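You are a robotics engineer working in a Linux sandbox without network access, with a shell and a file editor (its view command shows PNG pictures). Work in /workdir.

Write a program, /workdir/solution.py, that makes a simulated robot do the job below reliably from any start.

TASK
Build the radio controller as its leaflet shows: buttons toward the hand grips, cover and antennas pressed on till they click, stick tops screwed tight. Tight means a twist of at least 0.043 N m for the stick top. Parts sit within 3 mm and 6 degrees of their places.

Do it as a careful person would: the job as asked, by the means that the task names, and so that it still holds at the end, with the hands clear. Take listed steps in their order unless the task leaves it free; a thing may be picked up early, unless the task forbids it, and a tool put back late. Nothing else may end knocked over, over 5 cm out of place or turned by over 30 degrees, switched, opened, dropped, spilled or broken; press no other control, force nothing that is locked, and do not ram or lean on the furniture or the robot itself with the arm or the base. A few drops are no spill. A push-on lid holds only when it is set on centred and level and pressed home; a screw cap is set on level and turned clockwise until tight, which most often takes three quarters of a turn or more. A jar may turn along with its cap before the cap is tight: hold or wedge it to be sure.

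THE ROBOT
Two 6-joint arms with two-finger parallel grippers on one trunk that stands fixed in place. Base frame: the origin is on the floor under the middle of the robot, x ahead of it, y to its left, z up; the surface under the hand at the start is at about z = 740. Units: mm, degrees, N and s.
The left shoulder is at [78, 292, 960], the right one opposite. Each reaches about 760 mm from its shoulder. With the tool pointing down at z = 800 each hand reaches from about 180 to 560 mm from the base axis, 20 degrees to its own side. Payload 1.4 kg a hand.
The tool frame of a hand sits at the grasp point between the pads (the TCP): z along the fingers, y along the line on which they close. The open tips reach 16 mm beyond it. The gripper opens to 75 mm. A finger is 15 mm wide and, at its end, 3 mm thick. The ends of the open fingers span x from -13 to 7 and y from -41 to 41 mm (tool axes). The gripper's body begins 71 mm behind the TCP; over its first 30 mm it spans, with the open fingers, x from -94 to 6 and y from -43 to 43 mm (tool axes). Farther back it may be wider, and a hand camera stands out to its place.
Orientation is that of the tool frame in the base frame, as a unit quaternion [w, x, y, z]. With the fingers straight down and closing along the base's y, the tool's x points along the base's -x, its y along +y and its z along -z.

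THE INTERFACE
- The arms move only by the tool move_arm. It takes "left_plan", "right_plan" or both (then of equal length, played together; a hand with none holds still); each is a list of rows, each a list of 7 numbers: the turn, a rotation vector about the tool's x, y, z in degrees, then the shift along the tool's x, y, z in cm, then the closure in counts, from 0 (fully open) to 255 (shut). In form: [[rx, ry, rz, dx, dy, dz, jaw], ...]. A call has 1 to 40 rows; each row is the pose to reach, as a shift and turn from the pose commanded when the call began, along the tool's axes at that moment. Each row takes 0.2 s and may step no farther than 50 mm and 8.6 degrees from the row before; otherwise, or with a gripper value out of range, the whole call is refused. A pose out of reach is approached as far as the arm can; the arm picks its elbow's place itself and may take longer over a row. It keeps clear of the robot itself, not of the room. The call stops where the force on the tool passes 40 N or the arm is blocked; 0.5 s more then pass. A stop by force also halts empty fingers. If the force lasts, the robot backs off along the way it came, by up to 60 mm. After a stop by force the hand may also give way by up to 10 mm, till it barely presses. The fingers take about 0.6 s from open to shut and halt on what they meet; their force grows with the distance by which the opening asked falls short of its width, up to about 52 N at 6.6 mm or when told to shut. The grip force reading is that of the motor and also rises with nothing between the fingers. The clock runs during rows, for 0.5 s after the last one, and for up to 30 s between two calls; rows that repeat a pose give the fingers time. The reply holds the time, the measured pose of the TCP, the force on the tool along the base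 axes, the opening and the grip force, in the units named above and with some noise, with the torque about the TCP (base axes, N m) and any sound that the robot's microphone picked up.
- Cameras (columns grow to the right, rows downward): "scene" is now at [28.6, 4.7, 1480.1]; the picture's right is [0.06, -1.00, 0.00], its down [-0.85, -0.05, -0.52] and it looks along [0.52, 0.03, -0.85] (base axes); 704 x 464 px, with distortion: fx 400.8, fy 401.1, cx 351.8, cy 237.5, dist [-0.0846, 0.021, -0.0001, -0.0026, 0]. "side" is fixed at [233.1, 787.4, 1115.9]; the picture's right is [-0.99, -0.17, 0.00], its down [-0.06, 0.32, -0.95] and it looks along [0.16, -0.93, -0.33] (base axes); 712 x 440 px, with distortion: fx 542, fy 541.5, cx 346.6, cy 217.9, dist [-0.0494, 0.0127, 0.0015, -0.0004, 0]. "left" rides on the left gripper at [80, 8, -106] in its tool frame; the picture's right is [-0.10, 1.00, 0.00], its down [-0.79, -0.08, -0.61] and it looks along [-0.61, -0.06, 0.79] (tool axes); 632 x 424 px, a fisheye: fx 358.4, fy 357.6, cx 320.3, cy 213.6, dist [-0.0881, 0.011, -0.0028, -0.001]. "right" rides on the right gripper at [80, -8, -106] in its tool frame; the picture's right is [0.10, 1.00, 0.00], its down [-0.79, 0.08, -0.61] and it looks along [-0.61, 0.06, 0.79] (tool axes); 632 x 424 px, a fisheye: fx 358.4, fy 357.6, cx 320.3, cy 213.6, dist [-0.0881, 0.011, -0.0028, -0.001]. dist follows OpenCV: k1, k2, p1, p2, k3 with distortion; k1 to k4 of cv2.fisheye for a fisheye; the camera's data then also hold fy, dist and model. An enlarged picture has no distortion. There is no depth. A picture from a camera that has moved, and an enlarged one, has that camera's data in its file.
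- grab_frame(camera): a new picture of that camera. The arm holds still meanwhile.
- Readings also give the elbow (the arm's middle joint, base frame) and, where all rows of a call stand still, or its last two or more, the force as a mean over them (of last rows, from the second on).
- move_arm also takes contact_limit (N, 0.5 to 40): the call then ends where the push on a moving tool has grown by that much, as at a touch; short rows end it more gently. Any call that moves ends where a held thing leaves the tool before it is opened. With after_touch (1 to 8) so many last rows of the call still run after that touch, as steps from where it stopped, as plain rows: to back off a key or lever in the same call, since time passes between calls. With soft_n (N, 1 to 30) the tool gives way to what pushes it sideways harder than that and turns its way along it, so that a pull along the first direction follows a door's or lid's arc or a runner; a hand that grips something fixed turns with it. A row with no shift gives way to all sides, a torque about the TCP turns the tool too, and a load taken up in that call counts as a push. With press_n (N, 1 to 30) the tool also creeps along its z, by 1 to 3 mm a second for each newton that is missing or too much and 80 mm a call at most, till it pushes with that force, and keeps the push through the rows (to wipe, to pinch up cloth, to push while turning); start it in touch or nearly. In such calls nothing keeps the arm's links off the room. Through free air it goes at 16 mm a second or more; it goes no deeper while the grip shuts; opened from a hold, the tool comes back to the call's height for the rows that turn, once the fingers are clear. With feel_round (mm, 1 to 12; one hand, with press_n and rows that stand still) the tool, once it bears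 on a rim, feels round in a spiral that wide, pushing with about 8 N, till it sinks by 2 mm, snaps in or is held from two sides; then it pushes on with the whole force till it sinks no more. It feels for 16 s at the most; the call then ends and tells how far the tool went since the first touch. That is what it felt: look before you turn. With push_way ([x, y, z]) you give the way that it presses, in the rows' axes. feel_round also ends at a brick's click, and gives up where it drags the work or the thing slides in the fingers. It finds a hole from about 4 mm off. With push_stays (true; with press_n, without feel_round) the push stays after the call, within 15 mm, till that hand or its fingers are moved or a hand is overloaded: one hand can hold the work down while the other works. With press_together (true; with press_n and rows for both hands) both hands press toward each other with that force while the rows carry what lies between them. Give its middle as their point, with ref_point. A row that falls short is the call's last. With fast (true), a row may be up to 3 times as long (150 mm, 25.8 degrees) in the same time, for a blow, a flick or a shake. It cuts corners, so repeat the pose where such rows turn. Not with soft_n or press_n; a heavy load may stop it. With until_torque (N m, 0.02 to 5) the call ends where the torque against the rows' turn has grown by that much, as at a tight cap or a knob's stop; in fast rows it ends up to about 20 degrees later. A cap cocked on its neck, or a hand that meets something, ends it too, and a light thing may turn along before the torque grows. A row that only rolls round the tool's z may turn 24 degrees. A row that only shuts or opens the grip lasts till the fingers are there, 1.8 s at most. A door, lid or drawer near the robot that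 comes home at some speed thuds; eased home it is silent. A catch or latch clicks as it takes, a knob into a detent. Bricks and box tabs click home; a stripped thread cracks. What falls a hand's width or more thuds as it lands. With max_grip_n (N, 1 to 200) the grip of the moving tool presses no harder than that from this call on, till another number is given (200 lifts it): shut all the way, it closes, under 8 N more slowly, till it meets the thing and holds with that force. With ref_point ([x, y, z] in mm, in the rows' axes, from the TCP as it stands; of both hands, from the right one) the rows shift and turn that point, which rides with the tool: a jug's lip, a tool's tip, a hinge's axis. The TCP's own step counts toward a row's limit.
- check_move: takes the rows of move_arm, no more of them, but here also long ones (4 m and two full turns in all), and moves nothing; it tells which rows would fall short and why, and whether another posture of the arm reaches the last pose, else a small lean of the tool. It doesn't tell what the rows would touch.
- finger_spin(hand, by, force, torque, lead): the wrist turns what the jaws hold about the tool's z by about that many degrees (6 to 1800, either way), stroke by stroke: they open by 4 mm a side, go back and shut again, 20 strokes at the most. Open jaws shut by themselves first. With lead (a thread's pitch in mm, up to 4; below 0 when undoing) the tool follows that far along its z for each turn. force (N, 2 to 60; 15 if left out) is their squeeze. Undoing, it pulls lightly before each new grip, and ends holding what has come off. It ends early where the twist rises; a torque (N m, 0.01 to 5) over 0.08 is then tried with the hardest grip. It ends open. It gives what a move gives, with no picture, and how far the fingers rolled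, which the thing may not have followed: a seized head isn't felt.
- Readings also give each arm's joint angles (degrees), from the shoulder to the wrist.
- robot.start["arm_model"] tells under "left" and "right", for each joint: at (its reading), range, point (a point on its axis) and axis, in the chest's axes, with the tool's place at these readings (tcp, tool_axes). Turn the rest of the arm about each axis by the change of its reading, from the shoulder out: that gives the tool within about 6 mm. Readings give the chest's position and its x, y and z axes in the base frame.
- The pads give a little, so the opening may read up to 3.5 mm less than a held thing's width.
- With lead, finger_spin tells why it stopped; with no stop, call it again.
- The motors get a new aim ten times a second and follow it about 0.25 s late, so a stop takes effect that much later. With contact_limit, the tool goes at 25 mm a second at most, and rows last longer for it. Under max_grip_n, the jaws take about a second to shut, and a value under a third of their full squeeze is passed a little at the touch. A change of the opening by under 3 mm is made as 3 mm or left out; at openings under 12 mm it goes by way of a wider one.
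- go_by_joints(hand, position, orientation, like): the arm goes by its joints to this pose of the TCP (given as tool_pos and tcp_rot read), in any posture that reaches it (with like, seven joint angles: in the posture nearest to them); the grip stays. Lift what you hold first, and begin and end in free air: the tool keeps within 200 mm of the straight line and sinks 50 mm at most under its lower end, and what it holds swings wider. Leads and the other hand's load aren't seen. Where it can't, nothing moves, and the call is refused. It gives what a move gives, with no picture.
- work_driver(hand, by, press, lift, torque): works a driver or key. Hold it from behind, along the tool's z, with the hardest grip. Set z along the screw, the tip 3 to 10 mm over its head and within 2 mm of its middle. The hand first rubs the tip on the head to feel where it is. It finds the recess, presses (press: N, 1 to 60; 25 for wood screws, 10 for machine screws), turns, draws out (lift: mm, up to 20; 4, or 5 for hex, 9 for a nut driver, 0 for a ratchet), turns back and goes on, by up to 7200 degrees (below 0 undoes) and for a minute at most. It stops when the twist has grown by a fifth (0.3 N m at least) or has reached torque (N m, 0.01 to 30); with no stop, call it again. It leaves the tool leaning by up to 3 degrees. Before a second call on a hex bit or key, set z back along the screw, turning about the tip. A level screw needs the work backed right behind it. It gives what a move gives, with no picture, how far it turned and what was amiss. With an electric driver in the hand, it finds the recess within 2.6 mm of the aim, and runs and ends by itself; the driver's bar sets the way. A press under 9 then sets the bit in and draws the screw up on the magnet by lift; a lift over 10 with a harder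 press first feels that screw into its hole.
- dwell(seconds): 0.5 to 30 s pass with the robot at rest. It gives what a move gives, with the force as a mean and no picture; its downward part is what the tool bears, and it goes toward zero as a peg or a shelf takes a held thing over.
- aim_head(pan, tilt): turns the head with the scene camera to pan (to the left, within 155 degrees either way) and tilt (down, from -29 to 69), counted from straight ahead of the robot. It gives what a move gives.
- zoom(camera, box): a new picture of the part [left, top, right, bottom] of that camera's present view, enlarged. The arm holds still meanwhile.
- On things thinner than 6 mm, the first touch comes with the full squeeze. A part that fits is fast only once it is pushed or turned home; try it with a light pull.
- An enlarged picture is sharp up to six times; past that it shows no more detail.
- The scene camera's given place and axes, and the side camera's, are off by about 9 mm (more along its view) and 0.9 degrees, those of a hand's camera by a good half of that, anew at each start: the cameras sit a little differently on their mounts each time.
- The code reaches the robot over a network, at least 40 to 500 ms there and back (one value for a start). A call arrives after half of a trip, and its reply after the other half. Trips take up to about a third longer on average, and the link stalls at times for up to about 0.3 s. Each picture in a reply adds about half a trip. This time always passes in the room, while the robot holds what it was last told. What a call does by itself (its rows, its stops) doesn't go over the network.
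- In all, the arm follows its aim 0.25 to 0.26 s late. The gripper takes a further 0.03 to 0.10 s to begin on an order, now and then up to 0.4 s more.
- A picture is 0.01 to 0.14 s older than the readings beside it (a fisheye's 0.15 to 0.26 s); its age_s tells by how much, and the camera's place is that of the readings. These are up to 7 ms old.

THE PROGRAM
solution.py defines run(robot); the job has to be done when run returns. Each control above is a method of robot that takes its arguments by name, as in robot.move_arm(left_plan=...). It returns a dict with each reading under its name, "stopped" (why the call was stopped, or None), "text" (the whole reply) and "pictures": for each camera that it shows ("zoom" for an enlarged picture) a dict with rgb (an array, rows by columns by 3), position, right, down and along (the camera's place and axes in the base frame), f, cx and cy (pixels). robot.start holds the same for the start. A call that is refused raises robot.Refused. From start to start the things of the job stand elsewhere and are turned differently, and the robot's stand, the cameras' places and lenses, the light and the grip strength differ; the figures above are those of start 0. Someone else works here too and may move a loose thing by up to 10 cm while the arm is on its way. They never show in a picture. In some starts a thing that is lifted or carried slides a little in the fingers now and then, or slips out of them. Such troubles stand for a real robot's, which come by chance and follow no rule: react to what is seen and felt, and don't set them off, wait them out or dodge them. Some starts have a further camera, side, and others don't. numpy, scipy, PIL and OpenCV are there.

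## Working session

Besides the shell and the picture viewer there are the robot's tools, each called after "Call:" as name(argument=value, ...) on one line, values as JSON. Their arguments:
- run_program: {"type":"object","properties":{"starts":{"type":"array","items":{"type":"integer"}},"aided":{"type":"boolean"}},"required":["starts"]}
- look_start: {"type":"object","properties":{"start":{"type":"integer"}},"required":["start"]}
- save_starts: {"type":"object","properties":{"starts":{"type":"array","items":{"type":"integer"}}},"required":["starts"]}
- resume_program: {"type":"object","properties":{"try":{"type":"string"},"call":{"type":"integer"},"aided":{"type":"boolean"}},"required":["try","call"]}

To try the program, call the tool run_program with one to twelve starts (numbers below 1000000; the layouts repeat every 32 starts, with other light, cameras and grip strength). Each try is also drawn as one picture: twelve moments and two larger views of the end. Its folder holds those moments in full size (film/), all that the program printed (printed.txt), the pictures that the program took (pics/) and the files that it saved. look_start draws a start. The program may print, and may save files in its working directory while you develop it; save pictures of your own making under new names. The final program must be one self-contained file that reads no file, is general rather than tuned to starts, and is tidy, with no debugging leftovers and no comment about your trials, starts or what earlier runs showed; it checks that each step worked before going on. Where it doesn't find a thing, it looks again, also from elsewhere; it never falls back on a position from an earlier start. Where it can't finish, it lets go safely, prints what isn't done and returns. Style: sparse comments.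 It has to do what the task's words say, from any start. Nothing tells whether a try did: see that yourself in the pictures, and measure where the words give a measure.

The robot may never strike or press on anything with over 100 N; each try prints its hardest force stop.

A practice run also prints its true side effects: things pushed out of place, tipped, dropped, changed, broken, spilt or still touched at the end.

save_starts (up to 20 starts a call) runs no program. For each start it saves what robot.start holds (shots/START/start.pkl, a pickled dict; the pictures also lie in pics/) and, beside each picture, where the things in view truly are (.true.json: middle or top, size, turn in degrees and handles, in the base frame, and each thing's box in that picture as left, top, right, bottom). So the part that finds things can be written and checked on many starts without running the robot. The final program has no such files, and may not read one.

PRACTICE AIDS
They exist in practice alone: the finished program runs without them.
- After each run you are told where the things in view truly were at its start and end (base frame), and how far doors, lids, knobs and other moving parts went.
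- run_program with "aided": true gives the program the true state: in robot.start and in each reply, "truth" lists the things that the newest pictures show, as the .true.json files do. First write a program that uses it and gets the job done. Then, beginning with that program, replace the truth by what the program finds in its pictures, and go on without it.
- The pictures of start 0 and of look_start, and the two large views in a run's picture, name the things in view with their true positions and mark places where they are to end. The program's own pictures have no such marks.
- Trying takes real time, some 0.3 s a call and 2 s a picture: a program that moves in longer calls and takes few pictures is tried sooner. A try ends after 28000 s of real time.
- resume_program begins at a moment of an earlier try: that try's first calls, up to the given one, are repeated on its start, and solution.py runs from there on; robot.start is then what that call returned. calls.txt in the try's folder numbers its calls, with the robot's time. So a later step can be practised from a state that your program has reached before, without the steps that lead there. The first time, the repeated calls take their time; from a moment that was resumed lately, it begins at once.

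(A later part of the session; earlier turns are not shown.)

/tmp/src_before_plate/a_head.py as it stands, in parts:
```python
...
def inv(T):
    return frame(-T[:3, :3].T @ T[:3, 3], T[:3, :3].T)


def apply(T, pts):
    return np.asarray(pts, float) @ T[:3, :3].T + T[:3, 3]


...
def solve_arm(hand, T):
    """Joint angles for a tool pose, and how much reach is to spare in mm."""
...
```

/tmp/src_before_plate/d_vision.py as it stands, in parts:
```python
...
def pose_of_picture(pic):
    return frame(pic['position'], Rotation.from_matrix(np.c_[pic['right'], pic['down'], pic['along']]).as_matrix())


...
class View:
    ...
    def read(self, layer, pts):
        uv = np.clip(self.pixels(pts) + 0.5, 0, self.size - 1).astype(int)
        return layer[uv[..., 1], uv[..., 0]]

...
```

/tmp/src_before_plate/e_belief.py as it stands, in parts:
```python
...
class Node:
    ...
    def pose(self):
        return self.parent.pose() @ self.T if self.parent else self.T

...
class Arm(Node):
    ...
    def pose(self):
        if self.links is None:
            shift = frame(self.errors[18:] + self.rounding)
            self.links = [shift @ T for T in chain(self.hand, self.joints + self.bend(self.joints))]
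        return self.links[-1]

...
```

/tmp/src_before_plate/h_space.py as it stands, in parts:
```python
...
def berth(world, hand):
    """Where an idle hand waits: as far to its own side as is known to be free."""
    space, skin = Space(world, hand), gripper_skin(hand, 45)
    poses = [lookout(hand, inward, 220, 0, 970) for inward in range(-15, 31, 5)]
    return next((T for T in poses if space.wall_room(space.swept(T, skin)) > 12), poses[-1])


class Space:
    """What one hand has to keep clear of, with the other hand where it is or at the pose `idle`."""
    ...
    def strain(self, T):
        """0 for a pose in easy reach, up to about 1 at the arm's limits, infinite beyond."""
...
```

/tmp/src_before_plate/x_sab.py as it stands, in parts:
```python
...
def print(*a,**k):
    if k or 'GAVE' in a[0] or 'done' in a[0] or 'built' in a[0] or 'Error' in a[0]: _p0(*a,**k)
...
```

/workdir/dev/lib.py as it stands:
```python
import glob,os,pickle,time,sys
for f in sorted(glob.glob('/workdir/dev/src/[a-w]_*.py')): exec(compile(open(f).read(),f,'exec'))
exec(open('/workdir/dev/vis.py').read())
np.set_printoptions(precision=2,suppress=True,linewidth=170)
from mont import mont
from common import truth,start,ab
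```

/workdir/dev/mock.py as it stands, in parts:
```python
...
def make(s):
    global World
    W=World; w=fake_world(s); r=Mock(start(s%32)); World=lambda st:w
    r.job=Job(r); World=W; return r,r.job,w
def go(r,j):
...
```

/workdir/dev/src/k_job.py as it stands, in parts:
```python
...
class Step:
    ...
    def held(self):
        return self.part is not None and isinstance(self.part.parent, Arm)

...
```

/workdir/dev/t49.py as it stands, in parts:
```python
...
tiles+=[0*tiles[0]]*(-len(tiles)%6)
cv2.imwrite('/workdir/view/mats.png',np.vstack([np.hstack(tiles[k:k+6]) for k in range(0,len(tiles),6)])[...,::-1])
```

Call:
run_program(starts=[194,198,199,201,202,206,208,209,211,214,216,217])

```text
start 194: the program ran to its end; ended at 1047 s after 614 calls; force stops 0; side effects: none; picture: runs/025_start194/film.png
truly, at the start (base frame, mm): controller shell middle [382.0, 137.0, 752.0], turned -70.0 degrees; red stick gimbal middle [183.0, 129.0, 762.0], turned -53.0 degrees; blue stick gimbal middle [196.0, 226.0, 762.0], turned -28.0 degrees; yellow controller battery middle [415.0, -112.0, 750.0], turned -76.0 degrees; orange radio module middle [593.0, 86.0, 753.0], turned 123.0 degrees; stick top middle [414.0, -15.0, 749.0], turned 177.0 degrees; stick top middle [489.0, -62.0, 749.0], turned -64.0 degrees; white face cover middle [286.0, 30.0, 747.0], turned -48.0 degrees; black rod antenna middle [508.0, 64.0, 790.0], turned -45.0 degrees; black rod antenna middle [546.0, 26.0, 790.0], turned -45.0 degrees; radio controller leaflet middle [571.0, 346.0, 873.0], turned -35.0 degrees; antenna peg strip middle [527.0, 45.0, 748.0], turned -45.0 degrees; brass thumb nut middle [161.0, 529.0, 746.0], turned -45.0 degrees;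 brass thumb nut middle [207.0, 575.0, 746.0], turned -45.0 degrees; red dust cap middle [260.0, 628.0, 747.0], turned -45.0 degrees
truly, at the end (base frame, mm): controller shell middle [382.0, 137.0, 752.0], turned -71.0 degrees; red stick gimbal middle [369.0, 181.0, 767.0], turned -162.0 degrees; blue stick gimbal middle [400.0, 94.0, 767.0], turned -72.0 degrees; orange radio module middle [425.0, 152.0, 758.0], turned 109.0 degrees; stick top middle [369.0, 181.0, 790.0], turned -125.0 degrees; stick top middle [400.0, 94.0, 790.0], turned -33.0 degrees; white face cover middle [385.0, 138.0, 763.0], turned -70.0 degrees; black rod antenna middle [407.0, 203.0, 798.0], turned -30.0 degrees; black rod antenna middle [443.0, 101.0, 798.0], turned 0.0 degrees; brass thumb nut middle [161.0, 529.0, 746.0], turned -45.0 degrees; brass thumb nut middle [207.0, 575.0, 746.0], turned -45.0 degrees; radio controller leaflet middle [571.0, 346.0, 873.0], turned -35.0 degrees; red dust cap middle [260.0, 628.0, 747.0], turned -45.0 degrees; orange cell grid middle [80.0, 624.0, 744.0], turned -45.0 degrees; blue contact board middle [157.0, 702.0, 744.0], turned -45.0 degrees; antenna peg strip middle [527.0, 45.0, 748.0], turned -45.0 degrees
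The controller is built.

start 198: the program ran to its end; ended at 944 s after 598 calls; force stops 0; side effects: none; picture: runs/025_start198/film.png
truly, at the start (base frame, mm): controller shell middle [466.0, 120.0, 752.0], turned 63.0 degrees; red stick gimbal middle [305.0, 313.0, 762.0], turned -127.0 degrees; blue stick gimbal middle [304.0, 193.0, 762.0], turned 18.0 degrees; yellow controller battery middle [543.0, -79.0, 750.0], turned -86.0 degrees; orange radio module middle [462.0, -128.0, 753.0], turned -37.0 degrees; stick top middle [369.0, 212.0, 749.0], turned 64.0 degrees; stick top middle [638.0, -156.0, 749.0], turned 10.0 degrees; white face cover middle [378.0, 4.0, 747.0], turned -47.0 degrees; black rod antenna middle [579.0, 49.0, 790.0], turned -68.0 degrees; black rod antenna middle [599.0, -1.0, 790.0], turned -68.0 degrees; radio controller leaflet middle [614.0, 337.0, 873.0], turned -53.0 degrees; antenna peg strip middle [589.0, 24.0, 748.0], turned -68.0 degrees; brass thumb nut middle [267.0, 494.0, 746.0], turned -45.0 degrees; brass thumb nut middle [313.0, 540.0, 746.0], turned -45.0 degrees
truly, at the end (base frame, mm): controller shell middle [465.0, 121.0, 752.0], turned 63.0 degrees; red stick gimbal middle [441.0, 82.0, 767.0], turned -28.0 degrees; blue stick gimbal middle [484.0, 164.0, 767.0], turned 61.0 degrees; yellow controller battery middle [463.0, 123.0, 755.0], turned -117.0 degrees; orange radio module middle [425.0, 143.0, 758.0], turned 63.0 degrees; stick top middle [441.0, 82.0, 790.0], turned -27.0 degrees; stick top middle [484.0, 164.0, 790.0], turned -80.0 degrees; white face cover middle [462.0, 123.0, 763.0], turned 63.0 degrees; black rod antenna middle [399.0, 95.0, 798.0],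 turned -68.0 degrees; black rod antenna middle [449.0, 191.0, 798.0], turned -38.0 degrees; brass thumb nut middle [267.0, 494.0, 746.0], turned -45.0 degrees; brass thumb nut middle [313.0, 540.0, 746.0], turned -45.0 degrees; orange cell grid middle [186.0, 589.0, 744.0], turned -45.0 degrees; red dust cap middle [366.0, 593.0, 747.0], turned -45.0 degrees; radio controller leaflet middle [614.0, 337.0, 873.0], turned -53.0 degrees; blue contact board middle [264.0, 667.0, 744.0], turned -45.0 degrees
The controller is built.

start 199: the program ran to its end; ended at 941 s after 592 calls; force stops 0; side effects: none; picture: runs/025_start199/film.png
truly, at the start (base frame, mm): controller shell middle [487.0, 36.0, 752.0], turned 28.0 degrees; red stick gimbal middle [414.0, 156.0, 762.0], turned 45.0 degrees; blue stick gimbal middle [292.0, 152.0, 762.0], turned 47.0 degrees; yellow controller battery middle [512.0, -125.0, 750.0], turned 80.0 degrees; orange radio module middle [732.0, -102.0, 753.0], turned 157.0 degrees; stick top middle [686.0, -28.0, 749.0], turned -15.0 degrees; stick top middle [512.0, -230.0, 749.0], turned 118.0 degrees; white face cover middle [348.0, -58.0, 747.0], turned -49.0 degrees; black rod antenna middle [589.0, -61.0, 790.0], turned -33.0 degrees; black rod antenna middle [634.0, -91.0, 790.0], turned -33.0 degrees; brass thumb nut middle [267.0, 423.0, 746.0], turned -45.0 degrees; antenna peg strip middle [612.0, -76.0, 748.0], turned -33.0 degrees; radio controller leaflet middle [682.0, 209.0, 873.0], turned -35.0 degrees; brass thumb nut middle [313.0, 469.0, 746.0], turned -45.0 degrees
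truly, at the end (base frame, mm): controller shell middle [487.0, 37.0, 752.0], turned 27.0 degrees; red stick gimbal middle [444.0, 19.0, 767.0], turned 26.0 degrees; blue stick gimbal middle [526.0, 61.0, 767.0], turned 26.0 degrees; yellow controller battery middle [485.0, 40.0, 755.0], turned 27.0 degrees; orange radio module middle [466.0, 78.0, 758.0], turned -153.0 degrees; stick top middle [444.0, 19.0, 790.0], turned -47.0 degrees; stick top middle [526.0, 61.0, 790.0], turned 117.0 degrees; white face cover middle [485.0, 40.0, 763.0], turned 27.0 degrees; black rod antenna middle [418.0, 54.0, 798.0], turned -33.0 degrees; black rod antenna middle [514.0, 103.0, 798.0], turned -33.0 degrees; brass thumb nut middle [267.0, 423.0, 746.0], turned -45.0 degrees; brass thumb nut middle [313.0, 469.0, 746.0], turned -45.0 degrees; orange cell grid middle [186.0, 518.0, 744.0], turned -45.0 degrees; red dust cap middle [366.0, 522.0, 747.0], turned -45.0 degrees; blue contact board middle [264.0, 596.0, 744.0], turned -45.0 degrees; grey pack lid middle [327.0, 660.0, 748.0], turned -45.0 degrees
The controller is built.

start 201: the program ran to its end; ended at 981 s after 571 calls; force stops 0; side effects: none; picture: runs/025_start201/film.png
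truly, at the start (base frame, mm): controller shell middle [419.0, 230.0, 752.0], turned -145.0 degrees; red stick gimbal middle [245.0, 323.0, 762.0], turned 39.0 degrees; blue stick gimbal middle [292.0, 281.0, 762.0], turned 121.0 degrees; yellow controller battery middle [515.0, -11.0, 750.0], turned -62.0 degrees; orange radio module middle [594.0, 28.0, 753.0], turned 59.0 degrees; stick top middle [671.0, 181.0, 749.0], turned 148.0 degrees; stick top middle [227.0, 223.0, 749.0], turned 93.0 degrees; white face cover middle [348.0, 97.0, 747.0], turned -41.0 degrees; black rod antenna middle [515.0, 126.0, 790.0], turned -32.0 degrees; black rod antenna middle [560.0, 98.0, 790.0], turned -32.0 degrees; antenna peg strip middle [537.0, 112.0, 748.0], turned -32.0 degrees; radio controller leaflet middle [571.0, 450.0, 873.0], turned -42.0 degrees; brass thumb nut middle [232.0, 600.0, 746.0], turned -45.0 degrees
truly, at the end (base frame, mm): controller shell middle [418.0, 230.0, 752.0], turned -145.0 degrees; red stick gimbal middle [458.0, 254.0, 767.0], turned 124.0 degrees; blue stick gimbal middle [382.0, 202.0, 767.0], turned -146.0 degrees; yellow controller battery middle [420.0, 228.0, 755.0], turned 34.0 degrees; orange radio module middle [445.0, 193.0, 758.0], turned 35.0 degrees; stick top middle [458.0, 254.0, 790.0], turned 57.0 degrees; stick top middle [382.0, 202.0, 790.0], turned -88.0 degrees; white face cover middle [420.0, 228.0, 763.0], turned -145.0 degrees; black rod antenna middle [489.0, 224.0, 798.0], turned -47.0 degrees; black rod antenna middle [400.0, 162.0, 798.0], turned -17.0 degrees; brass thumb nut middle [232.0, 600.0, 746.0], turned -45.0 degrees; radio controller leaflet middle [571.0, 450.0, 873.0], turned -42.0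 degrees; brass thumb nut middle [278.0, 646.0, 746.0], turned -45.0 degrees; red dust cap middle [331.0, 699.0, 747.0], turned -45.0 degrees; antenna peg strip middle [537.0, 112.0, 748.0], turned -32.0 degrees; orange cell grid middle [151.0, 695.0, 744.0], turned -45.0 degrees
blue gimbal: things have been moved
The controller is built.

start 202: the program ran to its end; ended at 914 s after 550 calls; force stops 0; side effects: none; picture: runs/025_start202/film.png
truly, at the start (base frame, mm): controller shell middle [444.0, 68.0, 752.0], turned -39.0 degrees; red stick gimbal middle [324.0, 153.0, 762.0], turned 124.0 degrees; blue stick gimbal middle [381.0, 215.0, 762.0], turned 34.0 degrees; yellow controller battery middle [556.0, -25.0, 750.0], turned 34.0 degrees; orange radio module middle [498.0, -171.0, 753.0], turned -58.0 degrees; stick top middle [520.0, 143.0, 749.0], turned -168.0 degrees; stick top middle [393.0, -123.0, 749.0], turned 54.0 degrees; white face cover middle [271.0, 61.0, 747.0], turned -37.0 degrees; black rod antenna middle [630.0, 31.0, 790.0], turned -45.0 degrees; black rod antenna middle [668.0, -8.0, 790.0], turned -45.0 degrees; radio controller leaflet middle [618.0, 305.0, 873.0], turned -32.0 degrees; brass thumb nut middle [232.0, 458.0, 746.0], turned -45.0 degrees; brass thumb nut middle [278.0, 504.0, 746.0], turned -45.0 degrees; antenna peg strip middle [649.0, 12.0, 748.0], turned -45.0 degrees; red dust cap middle [331.0, 557.0, 747.0], turned -45.0 degrees
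truly, at the end (base frame, mm): controller shell middle [445.0, 69.0, 752.0], turned -39.0 degrees; red stick gimbal middle [411.0, 100.0, 767.0], turned 140.0 degrees; blue stick gimbal middle [482.0, 42.0, 767.0], turned 50.0 degrees; yellow controller battery middle [447.0, 71.0, 755.0], turned 140.0 degrees; orange radio module middle [474.0, 104.0, 758.0], turned -39.0 degrees; stick top middle [411.0, 100.0, 790.0], turned 116.0 degrees; stick top middle [482.0, 42.0, 790.0], turned 68.0 degrees; white face cover middle [447.0, 71.0, 763.0], turned -39.0 degrees; black rod antenna middle [432.0, 139.0, 798.0], turned 33.0 degrees; black rod antenna middle [516.0, 70.0, 798.0], turned -15.0 degrees; brass thumb nut middle [232.0, 458.0, 746.0], turned -45.0 degrees; brass thumb nut middle [278.0, 504.0, 746.0], turned -45.0 degrees; red dust cap middle [331.0, 557.0, 747.0], turned -45.0 degrees; orange cell grid middle [151.0, 554.0, 744.0], turned -45.0 degrees; blue contact board middle [228.0, 631.0, 744.0], turned -45.0 degrees; radio controller leaflet middle [618.0, 305.0, 873.0], turned -32.0 degrees
The controller is built.

start 206: the program ran to its end; ended at 1002 s after 635 calls; force stops 0; side effects: none; picture: runs/025_start206/film.png
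truly, at the start (base frame, mm): controller shell middle [491.0, 23.0, 752.0], turned -47.0 degrees; red stick gimbal middle [290.0, 138.0, 762.0], turned -140.0 degrees; blue stick gimbal middle [371.0, 127.0, 762.0], turned 132.0 degrees; yellow controller battery middle [339.0, 74.0, 750.0], turned 33.0 degrees; orange radio module middle [663.0, -149.0, 753.0], turned 36.0 degrees; stick top middle [437.0, -141.0, 749.0], turned 97.0 degrees; stick top middle [483.0, -137.0, 749.0], turned 22.0 degrees; white face cover middle [353.0, -51.0, 747.0], turned -34.0 degrees; black rod antenna middle [594.0, -55.0, 790.0], turned -62.0 degrees; black rod antenna middle [619.0, -103.0, 790.0], turned -62.0 degrees; radio controller leaflet middle [596.0, 258.0, 873.0], turned -60.0 degrees; brass thumb nut middle [267.0, 423.0, 746.0], turned -45.0 degrees; antenna peg strip middle [607.0, -79.0, 748.0], turned -62.0 degrees; brass thumb nut middle [313.0, 469.0, 746.0], turned -45.0 degrees
truly, at the end (base frame, mm): controller shell middle [487.0, 20.0, 752.0], turned -50.0 degrees; red stick gimbal middle [459.0, 57.0, 767.0], turned -140.0 degrees; blue stick gimbal middle [519.0, -13.0, 767.0], turned 129.0 degrees; yellow controller battery middle [489.0, 22.0, 755.0], turned -50.0 degrees; orange radio module middle [522.0, 50.0, 758.0], turned -50.0 degrees; stick top middle [519.0, -13.0, 790.0], turned -26.0 degrees; stick top middle [459.0, 57.0, 790.0], turned -87.0 degrees; white face cover middle [489.0, 22.0, 763.0], turned -50.0 degrees; black rod antenna middle [487.0, 91.0, 798.0], turned -62.0 degrees; black rod antenna middle [557.0, 9.0, 798.0], turned -77.0 degrees; brass thumb nut middle [267.0, 423.0, 746.0], turned -45.0 degrees; brass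 thumb nut middle [313.0, 469.0, 746.0], turned -45.0 degrees; orange cell grid middle [186.0, 518.0, 744.0], turned -45.0 degrees; red dust cap middle [366.0, 522.0, 747.0], turned -45.0 degrees; blue contact board middle [264.0, 596.0, 744.0], turned -45.0 degrees; radio controller leaflet middle [596.0, 258.0, 873.0], turned -60.0 degrees
The controller is built.

start 208: the program ran to its end; ended at 960 s after 568 calls; force stops 0; side effects: none; picture: runs/025_start208/film.png
truly, at the start (base frame, mm): controller shell middle [399.0, 141.0, 752.0], turned -156.0 degrees; red stick gimbal middle [293.0, 476.0, 762.0], turned -48.0 degrees; blue stick gimbal middle [232.0, 301.0, 762.0], turned -131.0 degrees; yellow controller battery middle [535.0, 82.0, 750.0], turned 101.0 degrees; orange radio module middle [419.0, -122.0, 753.0], turned -51.0 degrees; stick top middle [248.0, 235.0, 749.0], turned -73.0 degrees; stick top middle [488.0, -164.0, 749.0], turned 99.0 degrees; white face cover middle [287.0, 37.0, 747.0], turned -52.0 degrees; black rod antenna middle [471.0, 16.0, 790.0], turned -77.0 degrees; black rod antenna middle [483.0, -37.0, 790.0], turned -77.0 degrees; radio controller leaflet middle [570.0, 306.0, 873.0], turned -49.0 degrees; antenna peg strip middle [477.0, -11.0, 748.0], turned -77.0 degrees; brass thumb nut middle [161.0, 529.0, 746.0], turned -45.0 degrees
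truly, at the end (base frame, mm): controller shell middle [397.0, 142.0, 752.0], turned -155.0 degrees; red stick gimbal middle [440.0, 158.0, 767.0], turned -156.0 degrees; blue stick gimbal middle [357.0, 119.0, 767.0], turned -66.0 degrees; yellow controller battery middle [398.0, 139.0, 755.0], turned -155.0 degrees; orange radio module middle [416.0, 100.0, 758.0], turned 25.0 degrees; stick top middle [440.0, 158.0, 790.0], turned 75.0 degrees; stick top middle [357.0, 119.0, 790.0], turned -172.0 degrees; white face cover middle [398.0, 139.0, 763.0], turned -155.0 degrees; black rod antenna middle [465.0, 123.0, 798.0], turned 89.0 degrees; black rod antenna middle [368.0, 77.0, 798.0], turned -61.0 degrees; brass thumb nut middle [161.0, 529.0, 746.0], turned -45.0 degrees; brass thumb nut middle [207.0, 575.0, 746.0], turned -45.0 degrees; radio controller leaflet middle [570.0, 306.0, 873.0], turned -49.0 degrees; red dust cap middle [260.0, 628.0, 747.0], turned -45.0 degrees; antenna peg strip middle [477.0, -11.0, 748.0], turned -77.0 degrees; orange cell grid middle [80.0, 624.0, 744.0], turned -45.0 degrees
battery: left arm: stopped in row 5 (left hand): the held thing left the tool
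The controller is built.

start 209: the program ran to its end; ended at 1027 s after 557 calls; force stops 0; side effects: none; picture: runs/025_start209/film.png
truly, at the start (base frame, mm): controller shell middle [432.0, 164.0, 752.0], turned 120.0 degrees; red stick gimbal middle [407.0, 335.0, 762.0], turned -75.0 degrees; blue stick gimbal middle [209.0, 270.0, 762.0], turned -30.0 degrees; yellow controller battery middle [479.0, -139.0, 750.0], turned -135.0 degrees; orange radio module middle [575.0, 117.0, 753.0], turned 12.0 degrees; stick top middle [247.0, 158.0, 749.0], turned 53.0 degrees; stick top middle [268.0, 108.0, 749.0], turned 64.0 degrees; white face cover middle [362.0, 5.0, 747.0], turned 143.0 degrees; black rod antenna middle [521.0, 42.0, 790.0], turned -76.0 degrees; black rod antenna middle [534.0, -10.0, 790.0], turned -76.0 degrees; antenna peg strip middle [527.0, 16.0, 748.0], turned -76.0 degrees; radio controller leaflet middle [608.0, 382.0, 873.0], turned -55.0 degrees; brass thumb nut middle [232.0, 529.0, 746.0], turned -45.0 degrees; brass thumb nut middle [278.0, 575.0, 746.0], turned -45.0 degrees
truly, at the end (base frame, mm): controller shell middle [432.0, 164.0, 752.0], turned 119.0 degrees; red stick gimbal middle [451.0, 122.0, 767.0], turned 28.0 degrees; blue stick gimbal middle [407.0, 203.0, 767.0], turned 28.0 degrees; yellow controller battery middle [429.0, 162.0, 755.0], turned 119.0 degrees; orange radio module middle [391.0, 142.0, 758.0], turned -61.0 degrees; stick top middle [407.0, 203.0, 790.0], turned -101.0 degrees; stick top middle [451.0, 122.0, 790.0], turned 151.0 degrees; white face cover middle [429.0, 162.0, 763.0], turned 119.0 degrees; black rod antenna middle [417.0, 94.0, 798.0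], turned -76.0 degrees; black rod antenna middle [365.0, 189.0, 798.0], turned -46.0 degrees; brass thumb nut middle [232.0, 529.0, 746.0], turned -45.0 degrees; brass thumb nut middle [278.0, 575.0, 746.0], turned -45.0 degrees; red dust cap middle [331.0, 628.0, 747.0], turned -45.0 degrees; radio controller leaflet middle [608.0, 382.0, 873.0], turned -55.0 degrees; orange cell grid middle [151.0, 624.0, 744.0], turned -45.0 degrees; blue contact board middle [228.0, 702.0, 744.0], turned -45.0 degrees
red gimbal: left arm: stopped in row 5 (left hand): the held thing left the tool
battery: things have been moved
The controller is built.

start 211: the program ran to its end; ended at 979 s after 616 calls; force stops 0; side effects: none; picture: runs/025_start211/film.png
truly, at the start (base frame, mm): controller shell middle [428.0, 177.0, 752.0], turned 15.0 degrees; red stick gimbal middle [230.0, 282.0, 762.0], turned -97.0 degrees; blue stick gimbal middle [394.0, 339.0, 762.0], turned -38.0 degrees; yellow controller battery middle [457.0, -102.0, 750.0], turned 79.0 degrees; orange radio module middle [496.0, -42.0, 753.0], turned -127.0 degrees; stick top middle [553.0, -178.0, 749.0], turned 44.0 degrees; stick top middle [682.0, 30.0, 749.0], turned 51.0 degrees; white face cover middle [319.0, 47.0, 747.0], turned 122.0 degrees; black rod antenna middle [531.0, 30.0, 790.0], turned -29.0 degrees; black rod antenna middle [578.0, 3.0, 790.0], turned -29.0 degrees; brass thumb nut middle [232.0, 529.0, 746.0], turned -45.0 degrees; radio controller leaflet middle [682.0, 291.0, 873.0], turned -48.0 degrees; brass thumb nut middle [278.0, 575.0, 746.0], turned -45.0 degrees; antenna peg strip middle [555.0, 17.0, 748.0], turned -29.0 degrees; red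 dust cap middle [331.0, 628.0, 747.0], turned -45.0 degrees; orange cell grid middle [151.0, 624.0, 744.0], turned -45.0 degrees
truly, at the end (base frame, mm): controller shell middle [428.0, 178.0, 752.0], turned 15.0 degrees; red stick gimbal middle [383.0, 169.0, 767.0], turned -167.0 degrees; blue stick gimbal middle [472.0, 192.0, 767.0], turned 14.0 degrees; yellow controller battery middle [427.0, 181.0, 755.0], turned 14.0 degrees; orange radio module middle [417.0, 222.0, 758.0], turned -165.0 degrees; stick top middle [472.0, 192.0, 790.0], turned 103.0 degrees; stick top middle [383.0, 169.0, 790.0], turned 95.0 degrees; white face cover middle [427.0, 181.0, 763.0], turned 15.0 degrees; black rod antenna middle [364.0, 208.0, 798.0], turned 106.0 degrees; black rod antenna middle [468.0, 236.0, 798.0], turned 16.0 degrees; brass thumb nut middle [232.0, 529.0, 746.0], turned -45.0 degrees; brass thumb nut middle [278.0, 575.0, 746.0], turned -45.0 degrees; red dust cap middle [331.0, 628.0, 747.0], turned -45.0 degrees; orange cell grid middle [151.0, 624.0, 744.0], turned -45.0 degrees; blue contact board middle [228.0, 702.0, 744.0], turned -45.0 degrees; radio controller leaflet middle [682.0, 291.0, 873.0], turned -48.0 degrees
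blue gimbal: things have been moved
The controller is built.

start 214: the program ran to its end; ended at 1119 s after 667 calls; force stops 0; side effects: none; picture: runs/025_start214/film.png
truly, at the start (base frame, mm): controller shell middle [400.0, 154.0, 752.0], turned -41.0 degrees; red stick gimbal middle [239.0, 221.0, 762.0], turned 152.0 degrees; blue stick gimbal middle [542.0, 81.0, 762.0], turned 54.0 degrees; yellow controller battery middle [521.0, -86.0, 750.0], turned -50.0 degrees; orange radio module middle [623.0, -36.0, 753.0], turned -46.0 degrees; stick top middle [469.0, -26.0, 749.0], turned 52.0 degrees; stick top middle [635.0, 10.0, 749.0], turned 175.0 degrees; white face cover middle [282.0, 69.0, 747.0], turned 113.0 degrees; black rod antenna middle [501.0, 28.0, 790.0], turned -47.0 degrees; black rod antenna middle [538.0, -12.0, 790.0], turned -47.0 degrees; radio controller leaflet middle [621.0, 258.0, 873.0], turned -38.0 degrees; antenna peg strip middle [520.0, 8.0, 748.0], turned -47.0 degrees; brass thumb nut middle [161.0, 529.0, 746.0], turned -45.0 degrees
truly, at the end (base frame, mm): controller shell middle [400.0, 155.0, 752.0], turned -41.0 degrees; red stick gimbal middle [368.0, 187.0, 767.0], turned 48.0 degrees; blue stick gimbal middle [437.0, 127.0, 767.0], turned -42.0 degrees; yellow controller battery middle [402.0, 157.0, 755.0], turned -41.0 degrees; orange radio module middle [431.0, 189.0, 758.0], turned -41.0 degrees; stick top middle [368.0, 187.0, 790.0], turned 98.0 degrees; stick top middle [437.0, 127.0, 790.0], turned 85.0 degrees; white face cover middle [402.0, 157.0, 763.0], turned -41.0 degrees; black rod antenna middle [471.0, 154.0, 798.0], turned 103.0 degrees; black rod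 antenna middle [390.0, 225.0, 798.0], turned 165.0 degrees; brass thumb nut middle [161.0, 529.0, 746.0], turned -45.0 degrees; brass thumb nut middle [207.0, 575.0, 746.0], turned -45.0 degrees; red dust cap middle [260.0, 628.0, 747.0], turned -45.0 degrees; radio controller leaflet middle [621.0, 258.0, 873.0], turned -38.0 degrees; orange cell grid middle [80.0, 624.0, 744.0], turned -45.0 degrees; antenna peg strip middle [520.0, 8.0, 748.0], turned -47.0 degrees
blue gimbal: things have been moved
The controller is built.

start 216: the program ran to its end; ended at 1088 s after 544 calls; force stops 0; side effects: none; picture: runs/025_start216/film.png
truly, at the start (base frame, mm): controller shell middle [463.0, 107.0, 752.0], turned -45.0 degrees; red stick gimbal middle [362.0, 225.0, 762.0], turned 48.0 degrees; blue stick gimbal middle [289.0, 301.0, 762.0], turned -142.0 degrees; yellow controller battery middle [480.0, 245.0, 750.0], turned -161.0 degrees; orange radio module middle [602.0, -107.0, 753.0], turned -115.0 degrees; stick top middle [455.0, -130.0, 749.0], turned -14.0 degrees; stick top middle [351.0, 63.0, 749.0], turned -147.0 degrees; white face cover middle [463.0, -51.0, 747.0], turned -43.0 degrees; black rod antenna middle [623.0, 70.0, 790.0], turned -23.0 degrees; black rod antenna middle [673.0, 49.0, 790.0], turned -23.0 degrees; brass thumb nut middle [267.0, 494.0, 746.0], turned -45.0 degrees
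truly, at the end (base frame, mm): controller shell middle [464.0, 108.0, 752.0], turned -46.0 degrees; red stick gimbal middle [434.0, 143.0, 767.0], turned -47.0 degrees; blue stick gimbal middle [498.0, 77.0, 767.0], turned 133.0 degrees; yellow controller battery middle [466.0, 110.0, 755.0], turned 135.0 degrees; orange radio module middle [496.0, 139.0, 758.0], turned -46.0 degrees; stick top middle [498.0, 77.0, 790.0], turned 31.0 degrees; stick top middle [434.0, 143.0, 790.0], turned -12.0 degrees; white face cover middle [466.0, 110.0, 763.0], turned -46.0 degrees; black rod antenna middle [459.0, 178.0, 798.0], turned -7.0 degrees; black rod antenna middle [534.0, 101.0, 798.0], turned 52.0 degrees; brass thumb nut middle [267.0, 494.0, 746.0], turned -45.0 degrees; brass thumb nut middle [313.0, 540.0, 746.0], turned -45.0 degrees; orange cell grid middle [186.0, 589.0, 744.0], turned -45.0 degrees; red dust cap middle [366.0, 593.0, 747.0], turned -45.0 degrees; blue contact board middle [264.0, 667.0, 744.0], turned -45.0 degrees; grey pack lid middle [327.0, 730.0, 748.0], turned -45.0 degrees
The controller is built.

start 217: the program ran to its end; ended at 1289 s after 662 calls; force stops 0; side effects: none; picture: runs/025_start217/film.png
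truly, at the start (base frame, mm): controller shell middle [400.0, 120.0, 752.0], turned 179.0 degrees; red stick gimbal middle [280.0, 205.0, 762.0], turned -114.0 degrees; blue stick gimbal middle [260.0, 318.0, 762.0], turned 69.0 degrees; yellow controller battery middle [483.0, -186.0, 750.0], turned 12.0 degrees; orange radio module middle [431.0, -79.0, 753.0], turned -4.0 degrees; stick top middle [497.0, 15.0, 749.0], turned 111.0 degrees; stick top middle [479.0, -102.0, 749.0], turned 159.0 degrees; white face cover middle [301.0, -17.0, 747.0], turned -40.0 degrees; black rod antenna middle [580.0, 85.0, 790.0], turned -66.0 degrees; black rod antenna middle [602.0, 36.0, 790.0], turned -66.0 degrees; radio controller leaflet middle [638.0, 244.0, 873.0], turned -41.0 degrees; brass thumb nut middle [197.0, 494.0, 746.0], turned -45.0 degrees; antenna peg strip middle [591.0, 60.0, 748.0], turned -66.0 degrees; brass thumb nut middle [243.0, 540.0, 746.0], turned -45.0 degrees; red dust cap middle [296.0, 593.0, 747.0], turned -45.0 degrees
truly, at the end (base frame, mm): controller shell middle [364.0, 135.0, 752.0], turned 158.0 degrees; red stick gimbal middle [406.0, 115.0, 767.0], turned -112.0 degrees; blue stick gimbal middle [320.0, 149.0, 767.0], turned -22.0 degrees; orange radio module middle [348.0, 91.0, 762.0], turned -21.0 degrees; stick top middle [406.0, 115.0, 790.0], turned -31.0 degrees; stick top middle [320.0, 149.0, 790.0], turned -57.0 degrees; white face cover middle [363.0, 132.0, 763.0], turned 158.0 degrees; black rod antenna middle [397.0, 72.0, 798.0], turned -55.0 degrees; black rod antenna middle [604.0, 35.0, 790.0], turned -65.0 degrees; brass thumb nut middle [197.0, 494.0, 746.0], turned -45.0 degrees; brass thumb nut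 middle [243.0, 540.0, 746.0], turned -45.0 degrees; red dust cap middle [296.0, 593.0, 747.0], turned -45.0 degrees; orange cell grid middle [115.0, 589.0, 744.0], turned -45.0 degrees; blue contact board middle [193.0, 667.0, 744.0], turned -45.0 degrees; radio controller leaflet middle [638.0, 244.0, 873.0], turned -41.0 degrees; grey pack lid middle [257.0, 730.0, 748.0], turned -45.0 degrees
antenna by the blue stick: the left arm falls short of its goal
antenna by the blue stick: the shell is not seen where it was
Stopped: the shell is not to be seen.
Not done: antenna by the blue stick.
```

View /workdir/runs/025_start217/film.png

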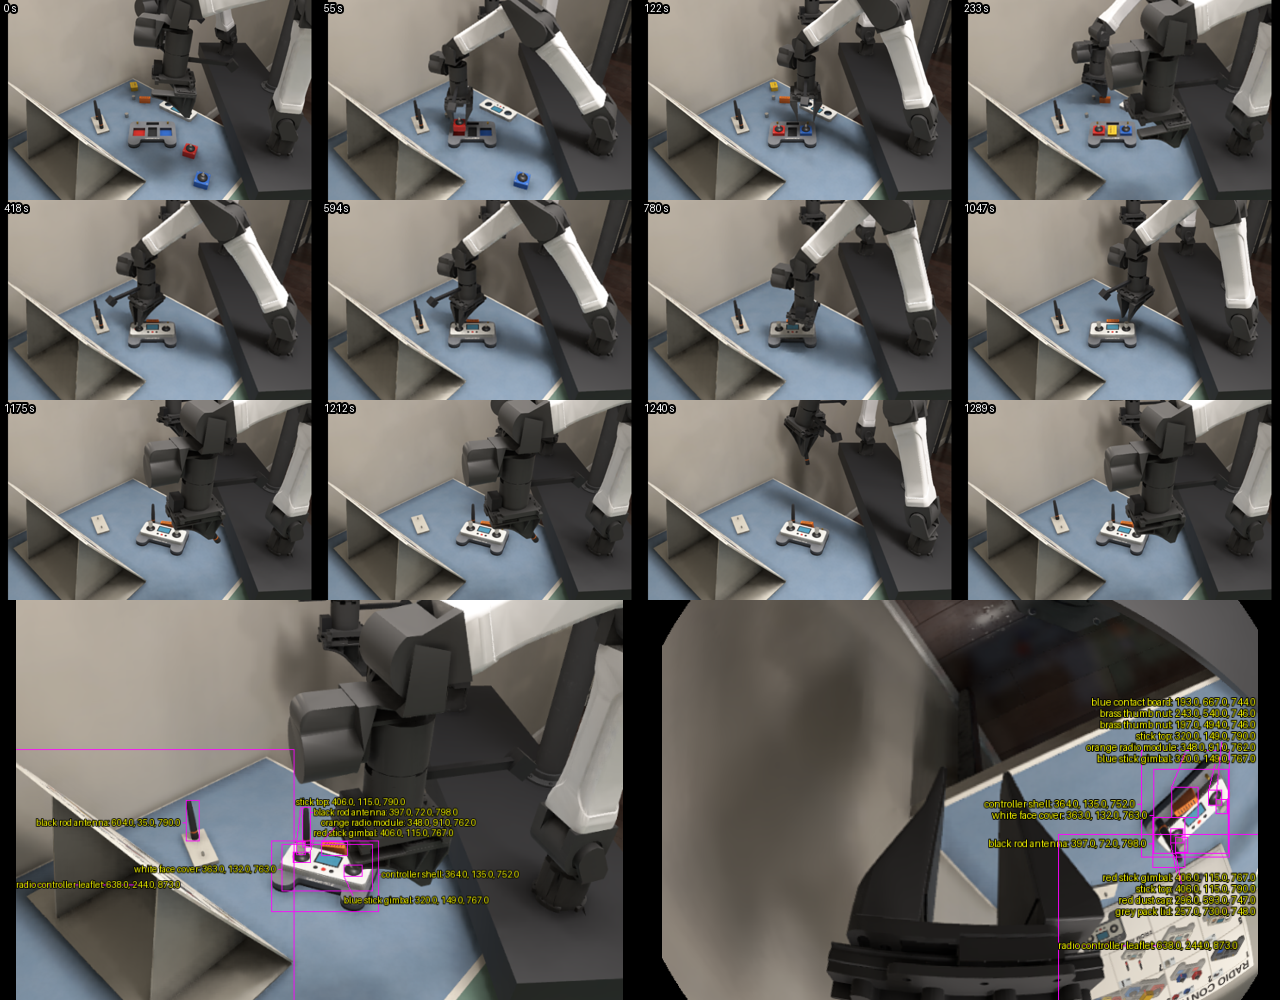

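```bash
cd /workdir; cp solution.py dev/sol_025.py; ls runs/025_start217 runs/025_start217/pics | head -20; ls runs/025_start217/pics | wc -l; ls runs/025_start217/pics | grep png | tail -75 | tr '\n' ' '; sed -n 520,625p runs/025_start217/calls.txt | tr '\n' ';'
```

```text
runs/025_start217:
calls.txt
film
film.png
pics
printed.txt
solution.py

runs/025_start217/pics:
000_left.json
000_left.png
000_right.json
000_right.png
000_scene.json
000_scene.png
000_side.json
000_side.png
001_zoom.json
001_zoom.png
002_zoom.json
422
422_right.png 423_zoom.png 425_zoom.png 427_zoom.png 430_zoom.png 433_zoom.png 435_zoom.png 438_zoom.png 440_zoom.png 444_zoom.png 449_zoom.png 450_scene.png 455_left.png 456_zoom.png 458_zoom.png 460_zoom.png 471_zoom.png 483_zoom.png 495_zoom.png 507_zoom.png 539_zoom.png 545_zoom.png 552_zoom.png 558_zoom.png 562_zoom.png 563_scene.png 567_left.png 568_zoom.png 570_zoom.png 572_zoom.png 578_zoom.png 581_zoom.png 583_zoom.png 585_zoom.png 587_zoom.png 595_zoom.png 596_scene.png 600_left.png 601_zoom.png 603_zoom.png 605_zoom.png 609_zoom.png 616_zoom.png 619_zoom.png 622_scene.png 623_right.png 624_left.png 625_side.png 628_left.png 629_scene.png 634_right.png 635_scene.png 640_left.png 641_scene.png 646_right.png 647_scene.png 652_left.png 653_scene.png 658_right.png 659_scene.png 667_right.png 668_scene.png 674_left.png 675_scene.png 680_left.png 681_scene.png 686_left.png 687_scene.png 692_right.png 693_zoom.png 694_scene.png 699_left.png 700_scene.png 706_zoom.png 712_zoom.png 520 1061.9 s zoom;521 1063.3 s move_arm;522 1064.4 s move_arm;523 1065.5 s move_arm;524 1067.0 s move_arm;525 1068.9 s move_arm;526 1069.3 s zoom;527 1073.2 s move_arm;528 1074.3 s move_arm;529 1074.7 s zoom;530 1076.6 s move_arm;531 1077.0 s zoom;532 1078.5 s move_arm;533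 1078.9 s zoom;534 1080.9 s move_arm;535 1081.3 s zoom;536 1083.3 s move_arm;537 1085.0 s move_arm;538 1086.7 s move_arm;539 1088.6 s move_arm;540 1090.5 s move_arm;541 1092.0 s move_arm;542 1095.1 s move_arm;543 1095.5 s zoom;544 1096.4 s grab_frame;545 1100.8 s move_arm;546 1101.8 s move_arm;547 1103.1 s move_arm;548 1103.5 s grab_frame;549 1104.1 s zoom;550 1105.5 s move_arm;551 1105.9 s zoom;552 1108.7 s move_arm;553 1109.1 s zoom;554 1111.1 s move_arm;555 1112.6 s move_arm;556 1114.5 s move_arm;557 1114.9 s zoom;558 1120.8 s move_arm;559 1121.8 s move_arm;560 1122.9 s move_arm;561 1124.0 s move_arm;562 1126.1 s move_arm;563 1127.4 s move_arm;564 1127.8 s zoom;565 1133.2 s move_arm;566 1134.3 s move_arm;567 1134.6 s zoom;568 1137.8 s move_arm;569 1139.3 s move_arm;570 1139.7 s grab_frame;571 1140.3 s grab_frame;572 1140.9 s grab_frame;573 1141.6 s grab_frame;574 1145.2 s move_arm;575 1146.2 s move_arm;576 1146.6 s grab_frame;577 1147.2 s grab_frame;578 1150.6 s move_arm;579 1151.7 s move_arm;580 1155.3 s move_arm;581 1156.3 s move_arm;582 1156.7 s grab_frame;583 1157.4 s grab_frame;584 1161.0 s move_arm;585 1162.0 s move_arm;586 1165.0 s move_arm;587 1166.1 s move_arm;588 1166.4 s grab_frame;589 1167.1 s grab_frame;590 1170.3 s move_arm;591 1171.4 s move_arm;592 1173.3 s move_arm;593 1174.4 s move_arm;594 1174.8 s grab_frame;595 1175.4 s grab_frame;596 1177.5 s move_arm;597 1178.6 s move_arm;598 1182.2 s move_arm;599 1183.2 s move_arm;600 1183.6 s grab_frame;601 1184.2 s grab_frame;602 1188.0 s move_arm;603 1189.1 s move_arm;604 1191.4 s move_arm;605 1192.5 s move_arm;606 1192.9 s grab_frame;607 1193.5 s grab_frame;608 1196.3 s move_arm;609 1197.4 s move_arm;610 1201.7 s move_arm;611 1206.0 s move_arm;612 1207.1 s move_arm;613 1209.8 s move_arm;614 1210.9 s move_arm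;615 1211.3 s grab_frame;616 1211.9 s grab_frame;617 1214.9 s move_arm;618 1216.0 s move_arm;619 1217.9 s move_arm;620 1219.0 s move_arm;621 1220.1 s move_arm;622 1220.5 s grab_frame;623 1221.1 s grab_frame;624 1223.5 s move_arm;625 1224.6 s move_arm;
```

```bash
cd /workdir/dev; cat > pm.py <<'EOF'
# pm.py out.png RUN names... : montage of a run's own pictures
import sys,cv2,glob,numpy as np
ims=[]
for k in sys.argv[3:]:
    f=glob.glob(f'/workdir/runs/{sys.argv[2]}/pics/{int(k):03d}_*.png')[0]; im=cv2.imread(f); s=400/max(im.shape); im=cv2.resize(im,None,fx=s,fy=s,interpolation=cv2.INTER_AREA)
    o=np.zeros((400,400,3),np.uint8); o[:im.shape[0],:im.shape[1]]=im; cv2.putText(o,f.split('/')[-1],(3,14),0,0.45,(0,255,255)); ims.append(o)
n=min(4,len(ims)); ims+=[0*ims[0]]*(-len(ims)%n)
cv2.imwrite('/workdir/view/'+sys.argv[1],np.vstack([np.hstack(ims[i:i+n]) for i in range(0,len(ims),n)]))
EOF
python pm.py f217.png 025_start217 595 605 609 616 619 622 624 629; cat ../runs/025_start217/pics/609_zoom.json | tr -d ' \n' | cut -c1-400; echo; cat ../runs/025_start217/pics/616_zoom.json | tr -d ' \n'| cut -c1-400; echo;  cat ../runs/025_start217/pics/619_zoom.json | tr -d ' \n'| cut -c1-400; grep -n "^5[56][0-9] " ../runs/025_start217/calls.txt | head -3
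```

```text
{"position":[512.1,106.9,846.8],"right":[0.568,0.8229,0.0136],"down":[0.2917,-0.2167,0.9317],"along":[0.7696,-0.5252,-0.3631],"f":597.9,"cx":339.3,"cy":389.3,"age_s":0.182}

{"position":[218.9,141.3,879.4],"right":[0.336,0.9365,0.1009],"down":[0.3718,-0.2303,0.8993],"along":[0.8653,-0.2647,-0.4256],"f":579.5,"cx":342.9,"cy":398.1,"age_s":0.17}

{"position":[327.0,207.6,866.9],"right":[0.981,0.1904,-0.0376],"down":[0.0934,-0.2934,0.9514],"along":[0.1702,-0.9368,-0.3056],"f":499.7,"cx":360.8,"cy":514.1,"age_s":0.175}
550:550 1105.5 s move_arm
551:551 1105.9 s zoom
552:552 1108.7 s move_arm
```

View /workdir/view/f217.png

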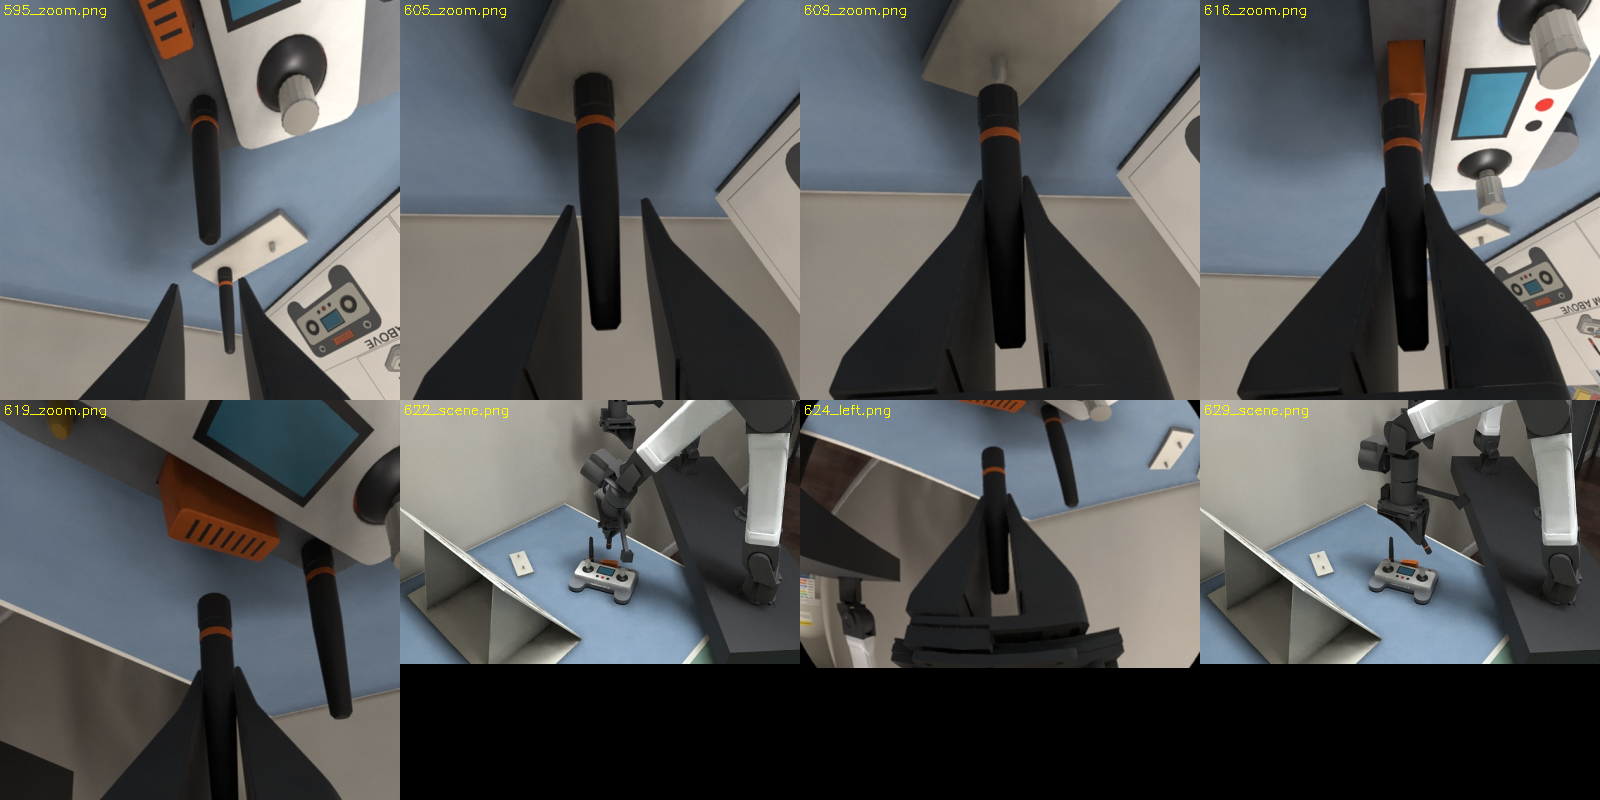

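```bash
cd /workdir/dev; cat > t54.py <<'EOF'
src=open('mock.py').read().split("if __name__")[0]; exec(src)
import json
r,j,w=make(25)
route=Space.route; P=[]
def rt(s,goal,skin,gap,laden):
    p=route(s,goal,skin,gap,laden)
    if laden and w.held(s.hand).kind=='antenna': P.append((s,[s.arm.pose()]+p,w.held(s.hand).T))
    return p
Space.route=rt
print(go(r,j))
s,p,H=P[-1]
for T in p: print(T[:3,3],'foot',(T@H)[:3,3],'q',solve_arm('left',T)[0].round(0),'cam',apply(T,(90,0,-120)).round(0),round(s.strain(T),2))
print('berth',berth(w,'right')[:3,3])
M=w.cameras['left'].T
for k in ('609_zoom','616_zoom','619_zoom'):
    pic=json.load(open(f'../runs/025_start217/pics/{k}.json')); T=pose_of_picture(pic)@inv(M); print(k,T[:3,3],solve_arm('left',T))
EOF
OMP_NUM_THREADS=1 WALL=740 python t54.py
```

```text
red:l0 blu:l0 bat:r-30> bat:l0 mod:r8 cov:r23 top:l0 top:r0 ant:l23 ant:l30 | 758s sim 21s cpu
[597.43  37.75 811.01] foot [602.  36. 770.] q [-26.  68. -50. -48.   3.   5.] cam [469.  87. 870.] 0.38
[597.43  37.75 841.01] foot [602.  36. 800.] q [-26.  68. -56. -41.   3.   5.] cam [469.  87. 900.] 0.68
[596.56  32.3  841.01] foot [601.11  30.55 800.  ] q [-27.  69. -59. -40.   3.   5.] cam [468.  82. 900.] 0.8
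[589.54  18.22 841.01] foot [594.03  16.49 799.99] q [-29.  70. -60. -39.   4.   7.] cam [461.  68. 900.] 0.85
[574.61  10.73 841.01] foot [579.07   9.01 799.99] q [-30.  64. -50. -44.   4.   8.] cam [446.  60. 900.] 0.35
[556.59   8.69 841.01] foot [561.04   6.98 799.98] q [-31.  58. -38. -49.   5.   9.] cam [428.  58. 900.] 0.01
[539.33   8.22 841.01] foot [543.77   6.51 799.98] q [-32.  54. -30. -53.   6.  10.] cam [411.  58. 900.] 0.0
[522.64   8.9  841.01] foot [527.07   7.2  799.98] q [-33.  50. -23. -56.   6.  11.] cam [394.  58. 900.] 0.0
[506.39  10.46 841.01] foot [510.82   8.75 799.98] q [-34.  46. -16. -59.   6.  11.] cam [378.  60. 900.] 0.0
[490.57  12.81 841.01] foot [495.    11.11 799.98] q [-35.  43. -10. -62.   7.  12.] cam [362.  62. 900.] 0.0
[475.11  15.83 841.01] foot [479.55  14.12 799.98] q [-36.  40.  -5. -64.   7.  13.] cam [346.  65. 900.] 0.0
[460.02  19.5  841.01] foot [464.47  17.79 799.99] q [-36.  37.   0. -66.   8.  13.] cam [331.  69. 900.] 0.0
[445.28  23.73 841.01] foot [449.74  22.02 799.99] q [-37.  34.   5. -68.   8.  14.] cam [317.  73. 900.] 0.0
[430.86  28.5  841.01] foot [435.34  26.78 799.99] q [-38.  31.  10. -69.   8.  15.] cam [302.  78. 900.] 0.0
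[416.81  33.81 841.01] foot [421.3   32.09 799.99] q [-38.  28.  14. -71.   9.  15.] cam [288.  83. 900.] 0.0
[403.09  39.61 841.01] foot [407.6   37.88 799.99] q [-39.  26.  18. -72.   9.  16.] cam [274.  89. 900.] 0.0
[389.73  45.9  841.01] foot [394.25  44.16 799.99] q [-40.  23.  22. -74.   9.  16.] cam [261.  95. 900.] 0.0
[376.73  52.69 841.01] foot [381.27  50.95 800.  ] q [-40.  20.  26. -75.   9.  17.] cam [248. 102. 900.] 0.0
[364.15  60.01 841.01] foot [368.7   58.26 800.  ] q [-40.  18.  30. -76.  10.  17.] cam [235. 109. 900.] 0.0
[352.05  67.94 841.01] foot [356.62  66.19 800.  ] q [-41.  15.  34. -77.  10.  17.] cam [223. 117. 900.] 0.0
[340.64  76.7  841.01] foot [345.21  74.95 800.  ] q [-41.  12.  37. -78.  10.  17.] cam [212. 126. 900.] 0.0
[340.64  76.7  827.71] foot [345.21  74.95 786.7 ] q [-41.  14.  38. -81.  10.  17.] cam [212. 126. 887.] 0.0
berth [ 276.66 -261.8   970.  ]
609_zoom [614.71  36.27 796.95] (array([-24.46,  77.28, -65.27, -42.64,  -4.52,  -3.56]), np.float64(2.360848138349411))
616_zoom [334.38 105.58 821.16] (array([-39.45,  13.34,  39.91, -77.26,  13.74,  20.96]), np.float64(243.06957989214993))
619_zoom [349.21  82.16 824.77] (array([-28.89,  18.27,  33.63, -74.24, -26.95, -38.46]), np.float64(219.50032670483853))
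```

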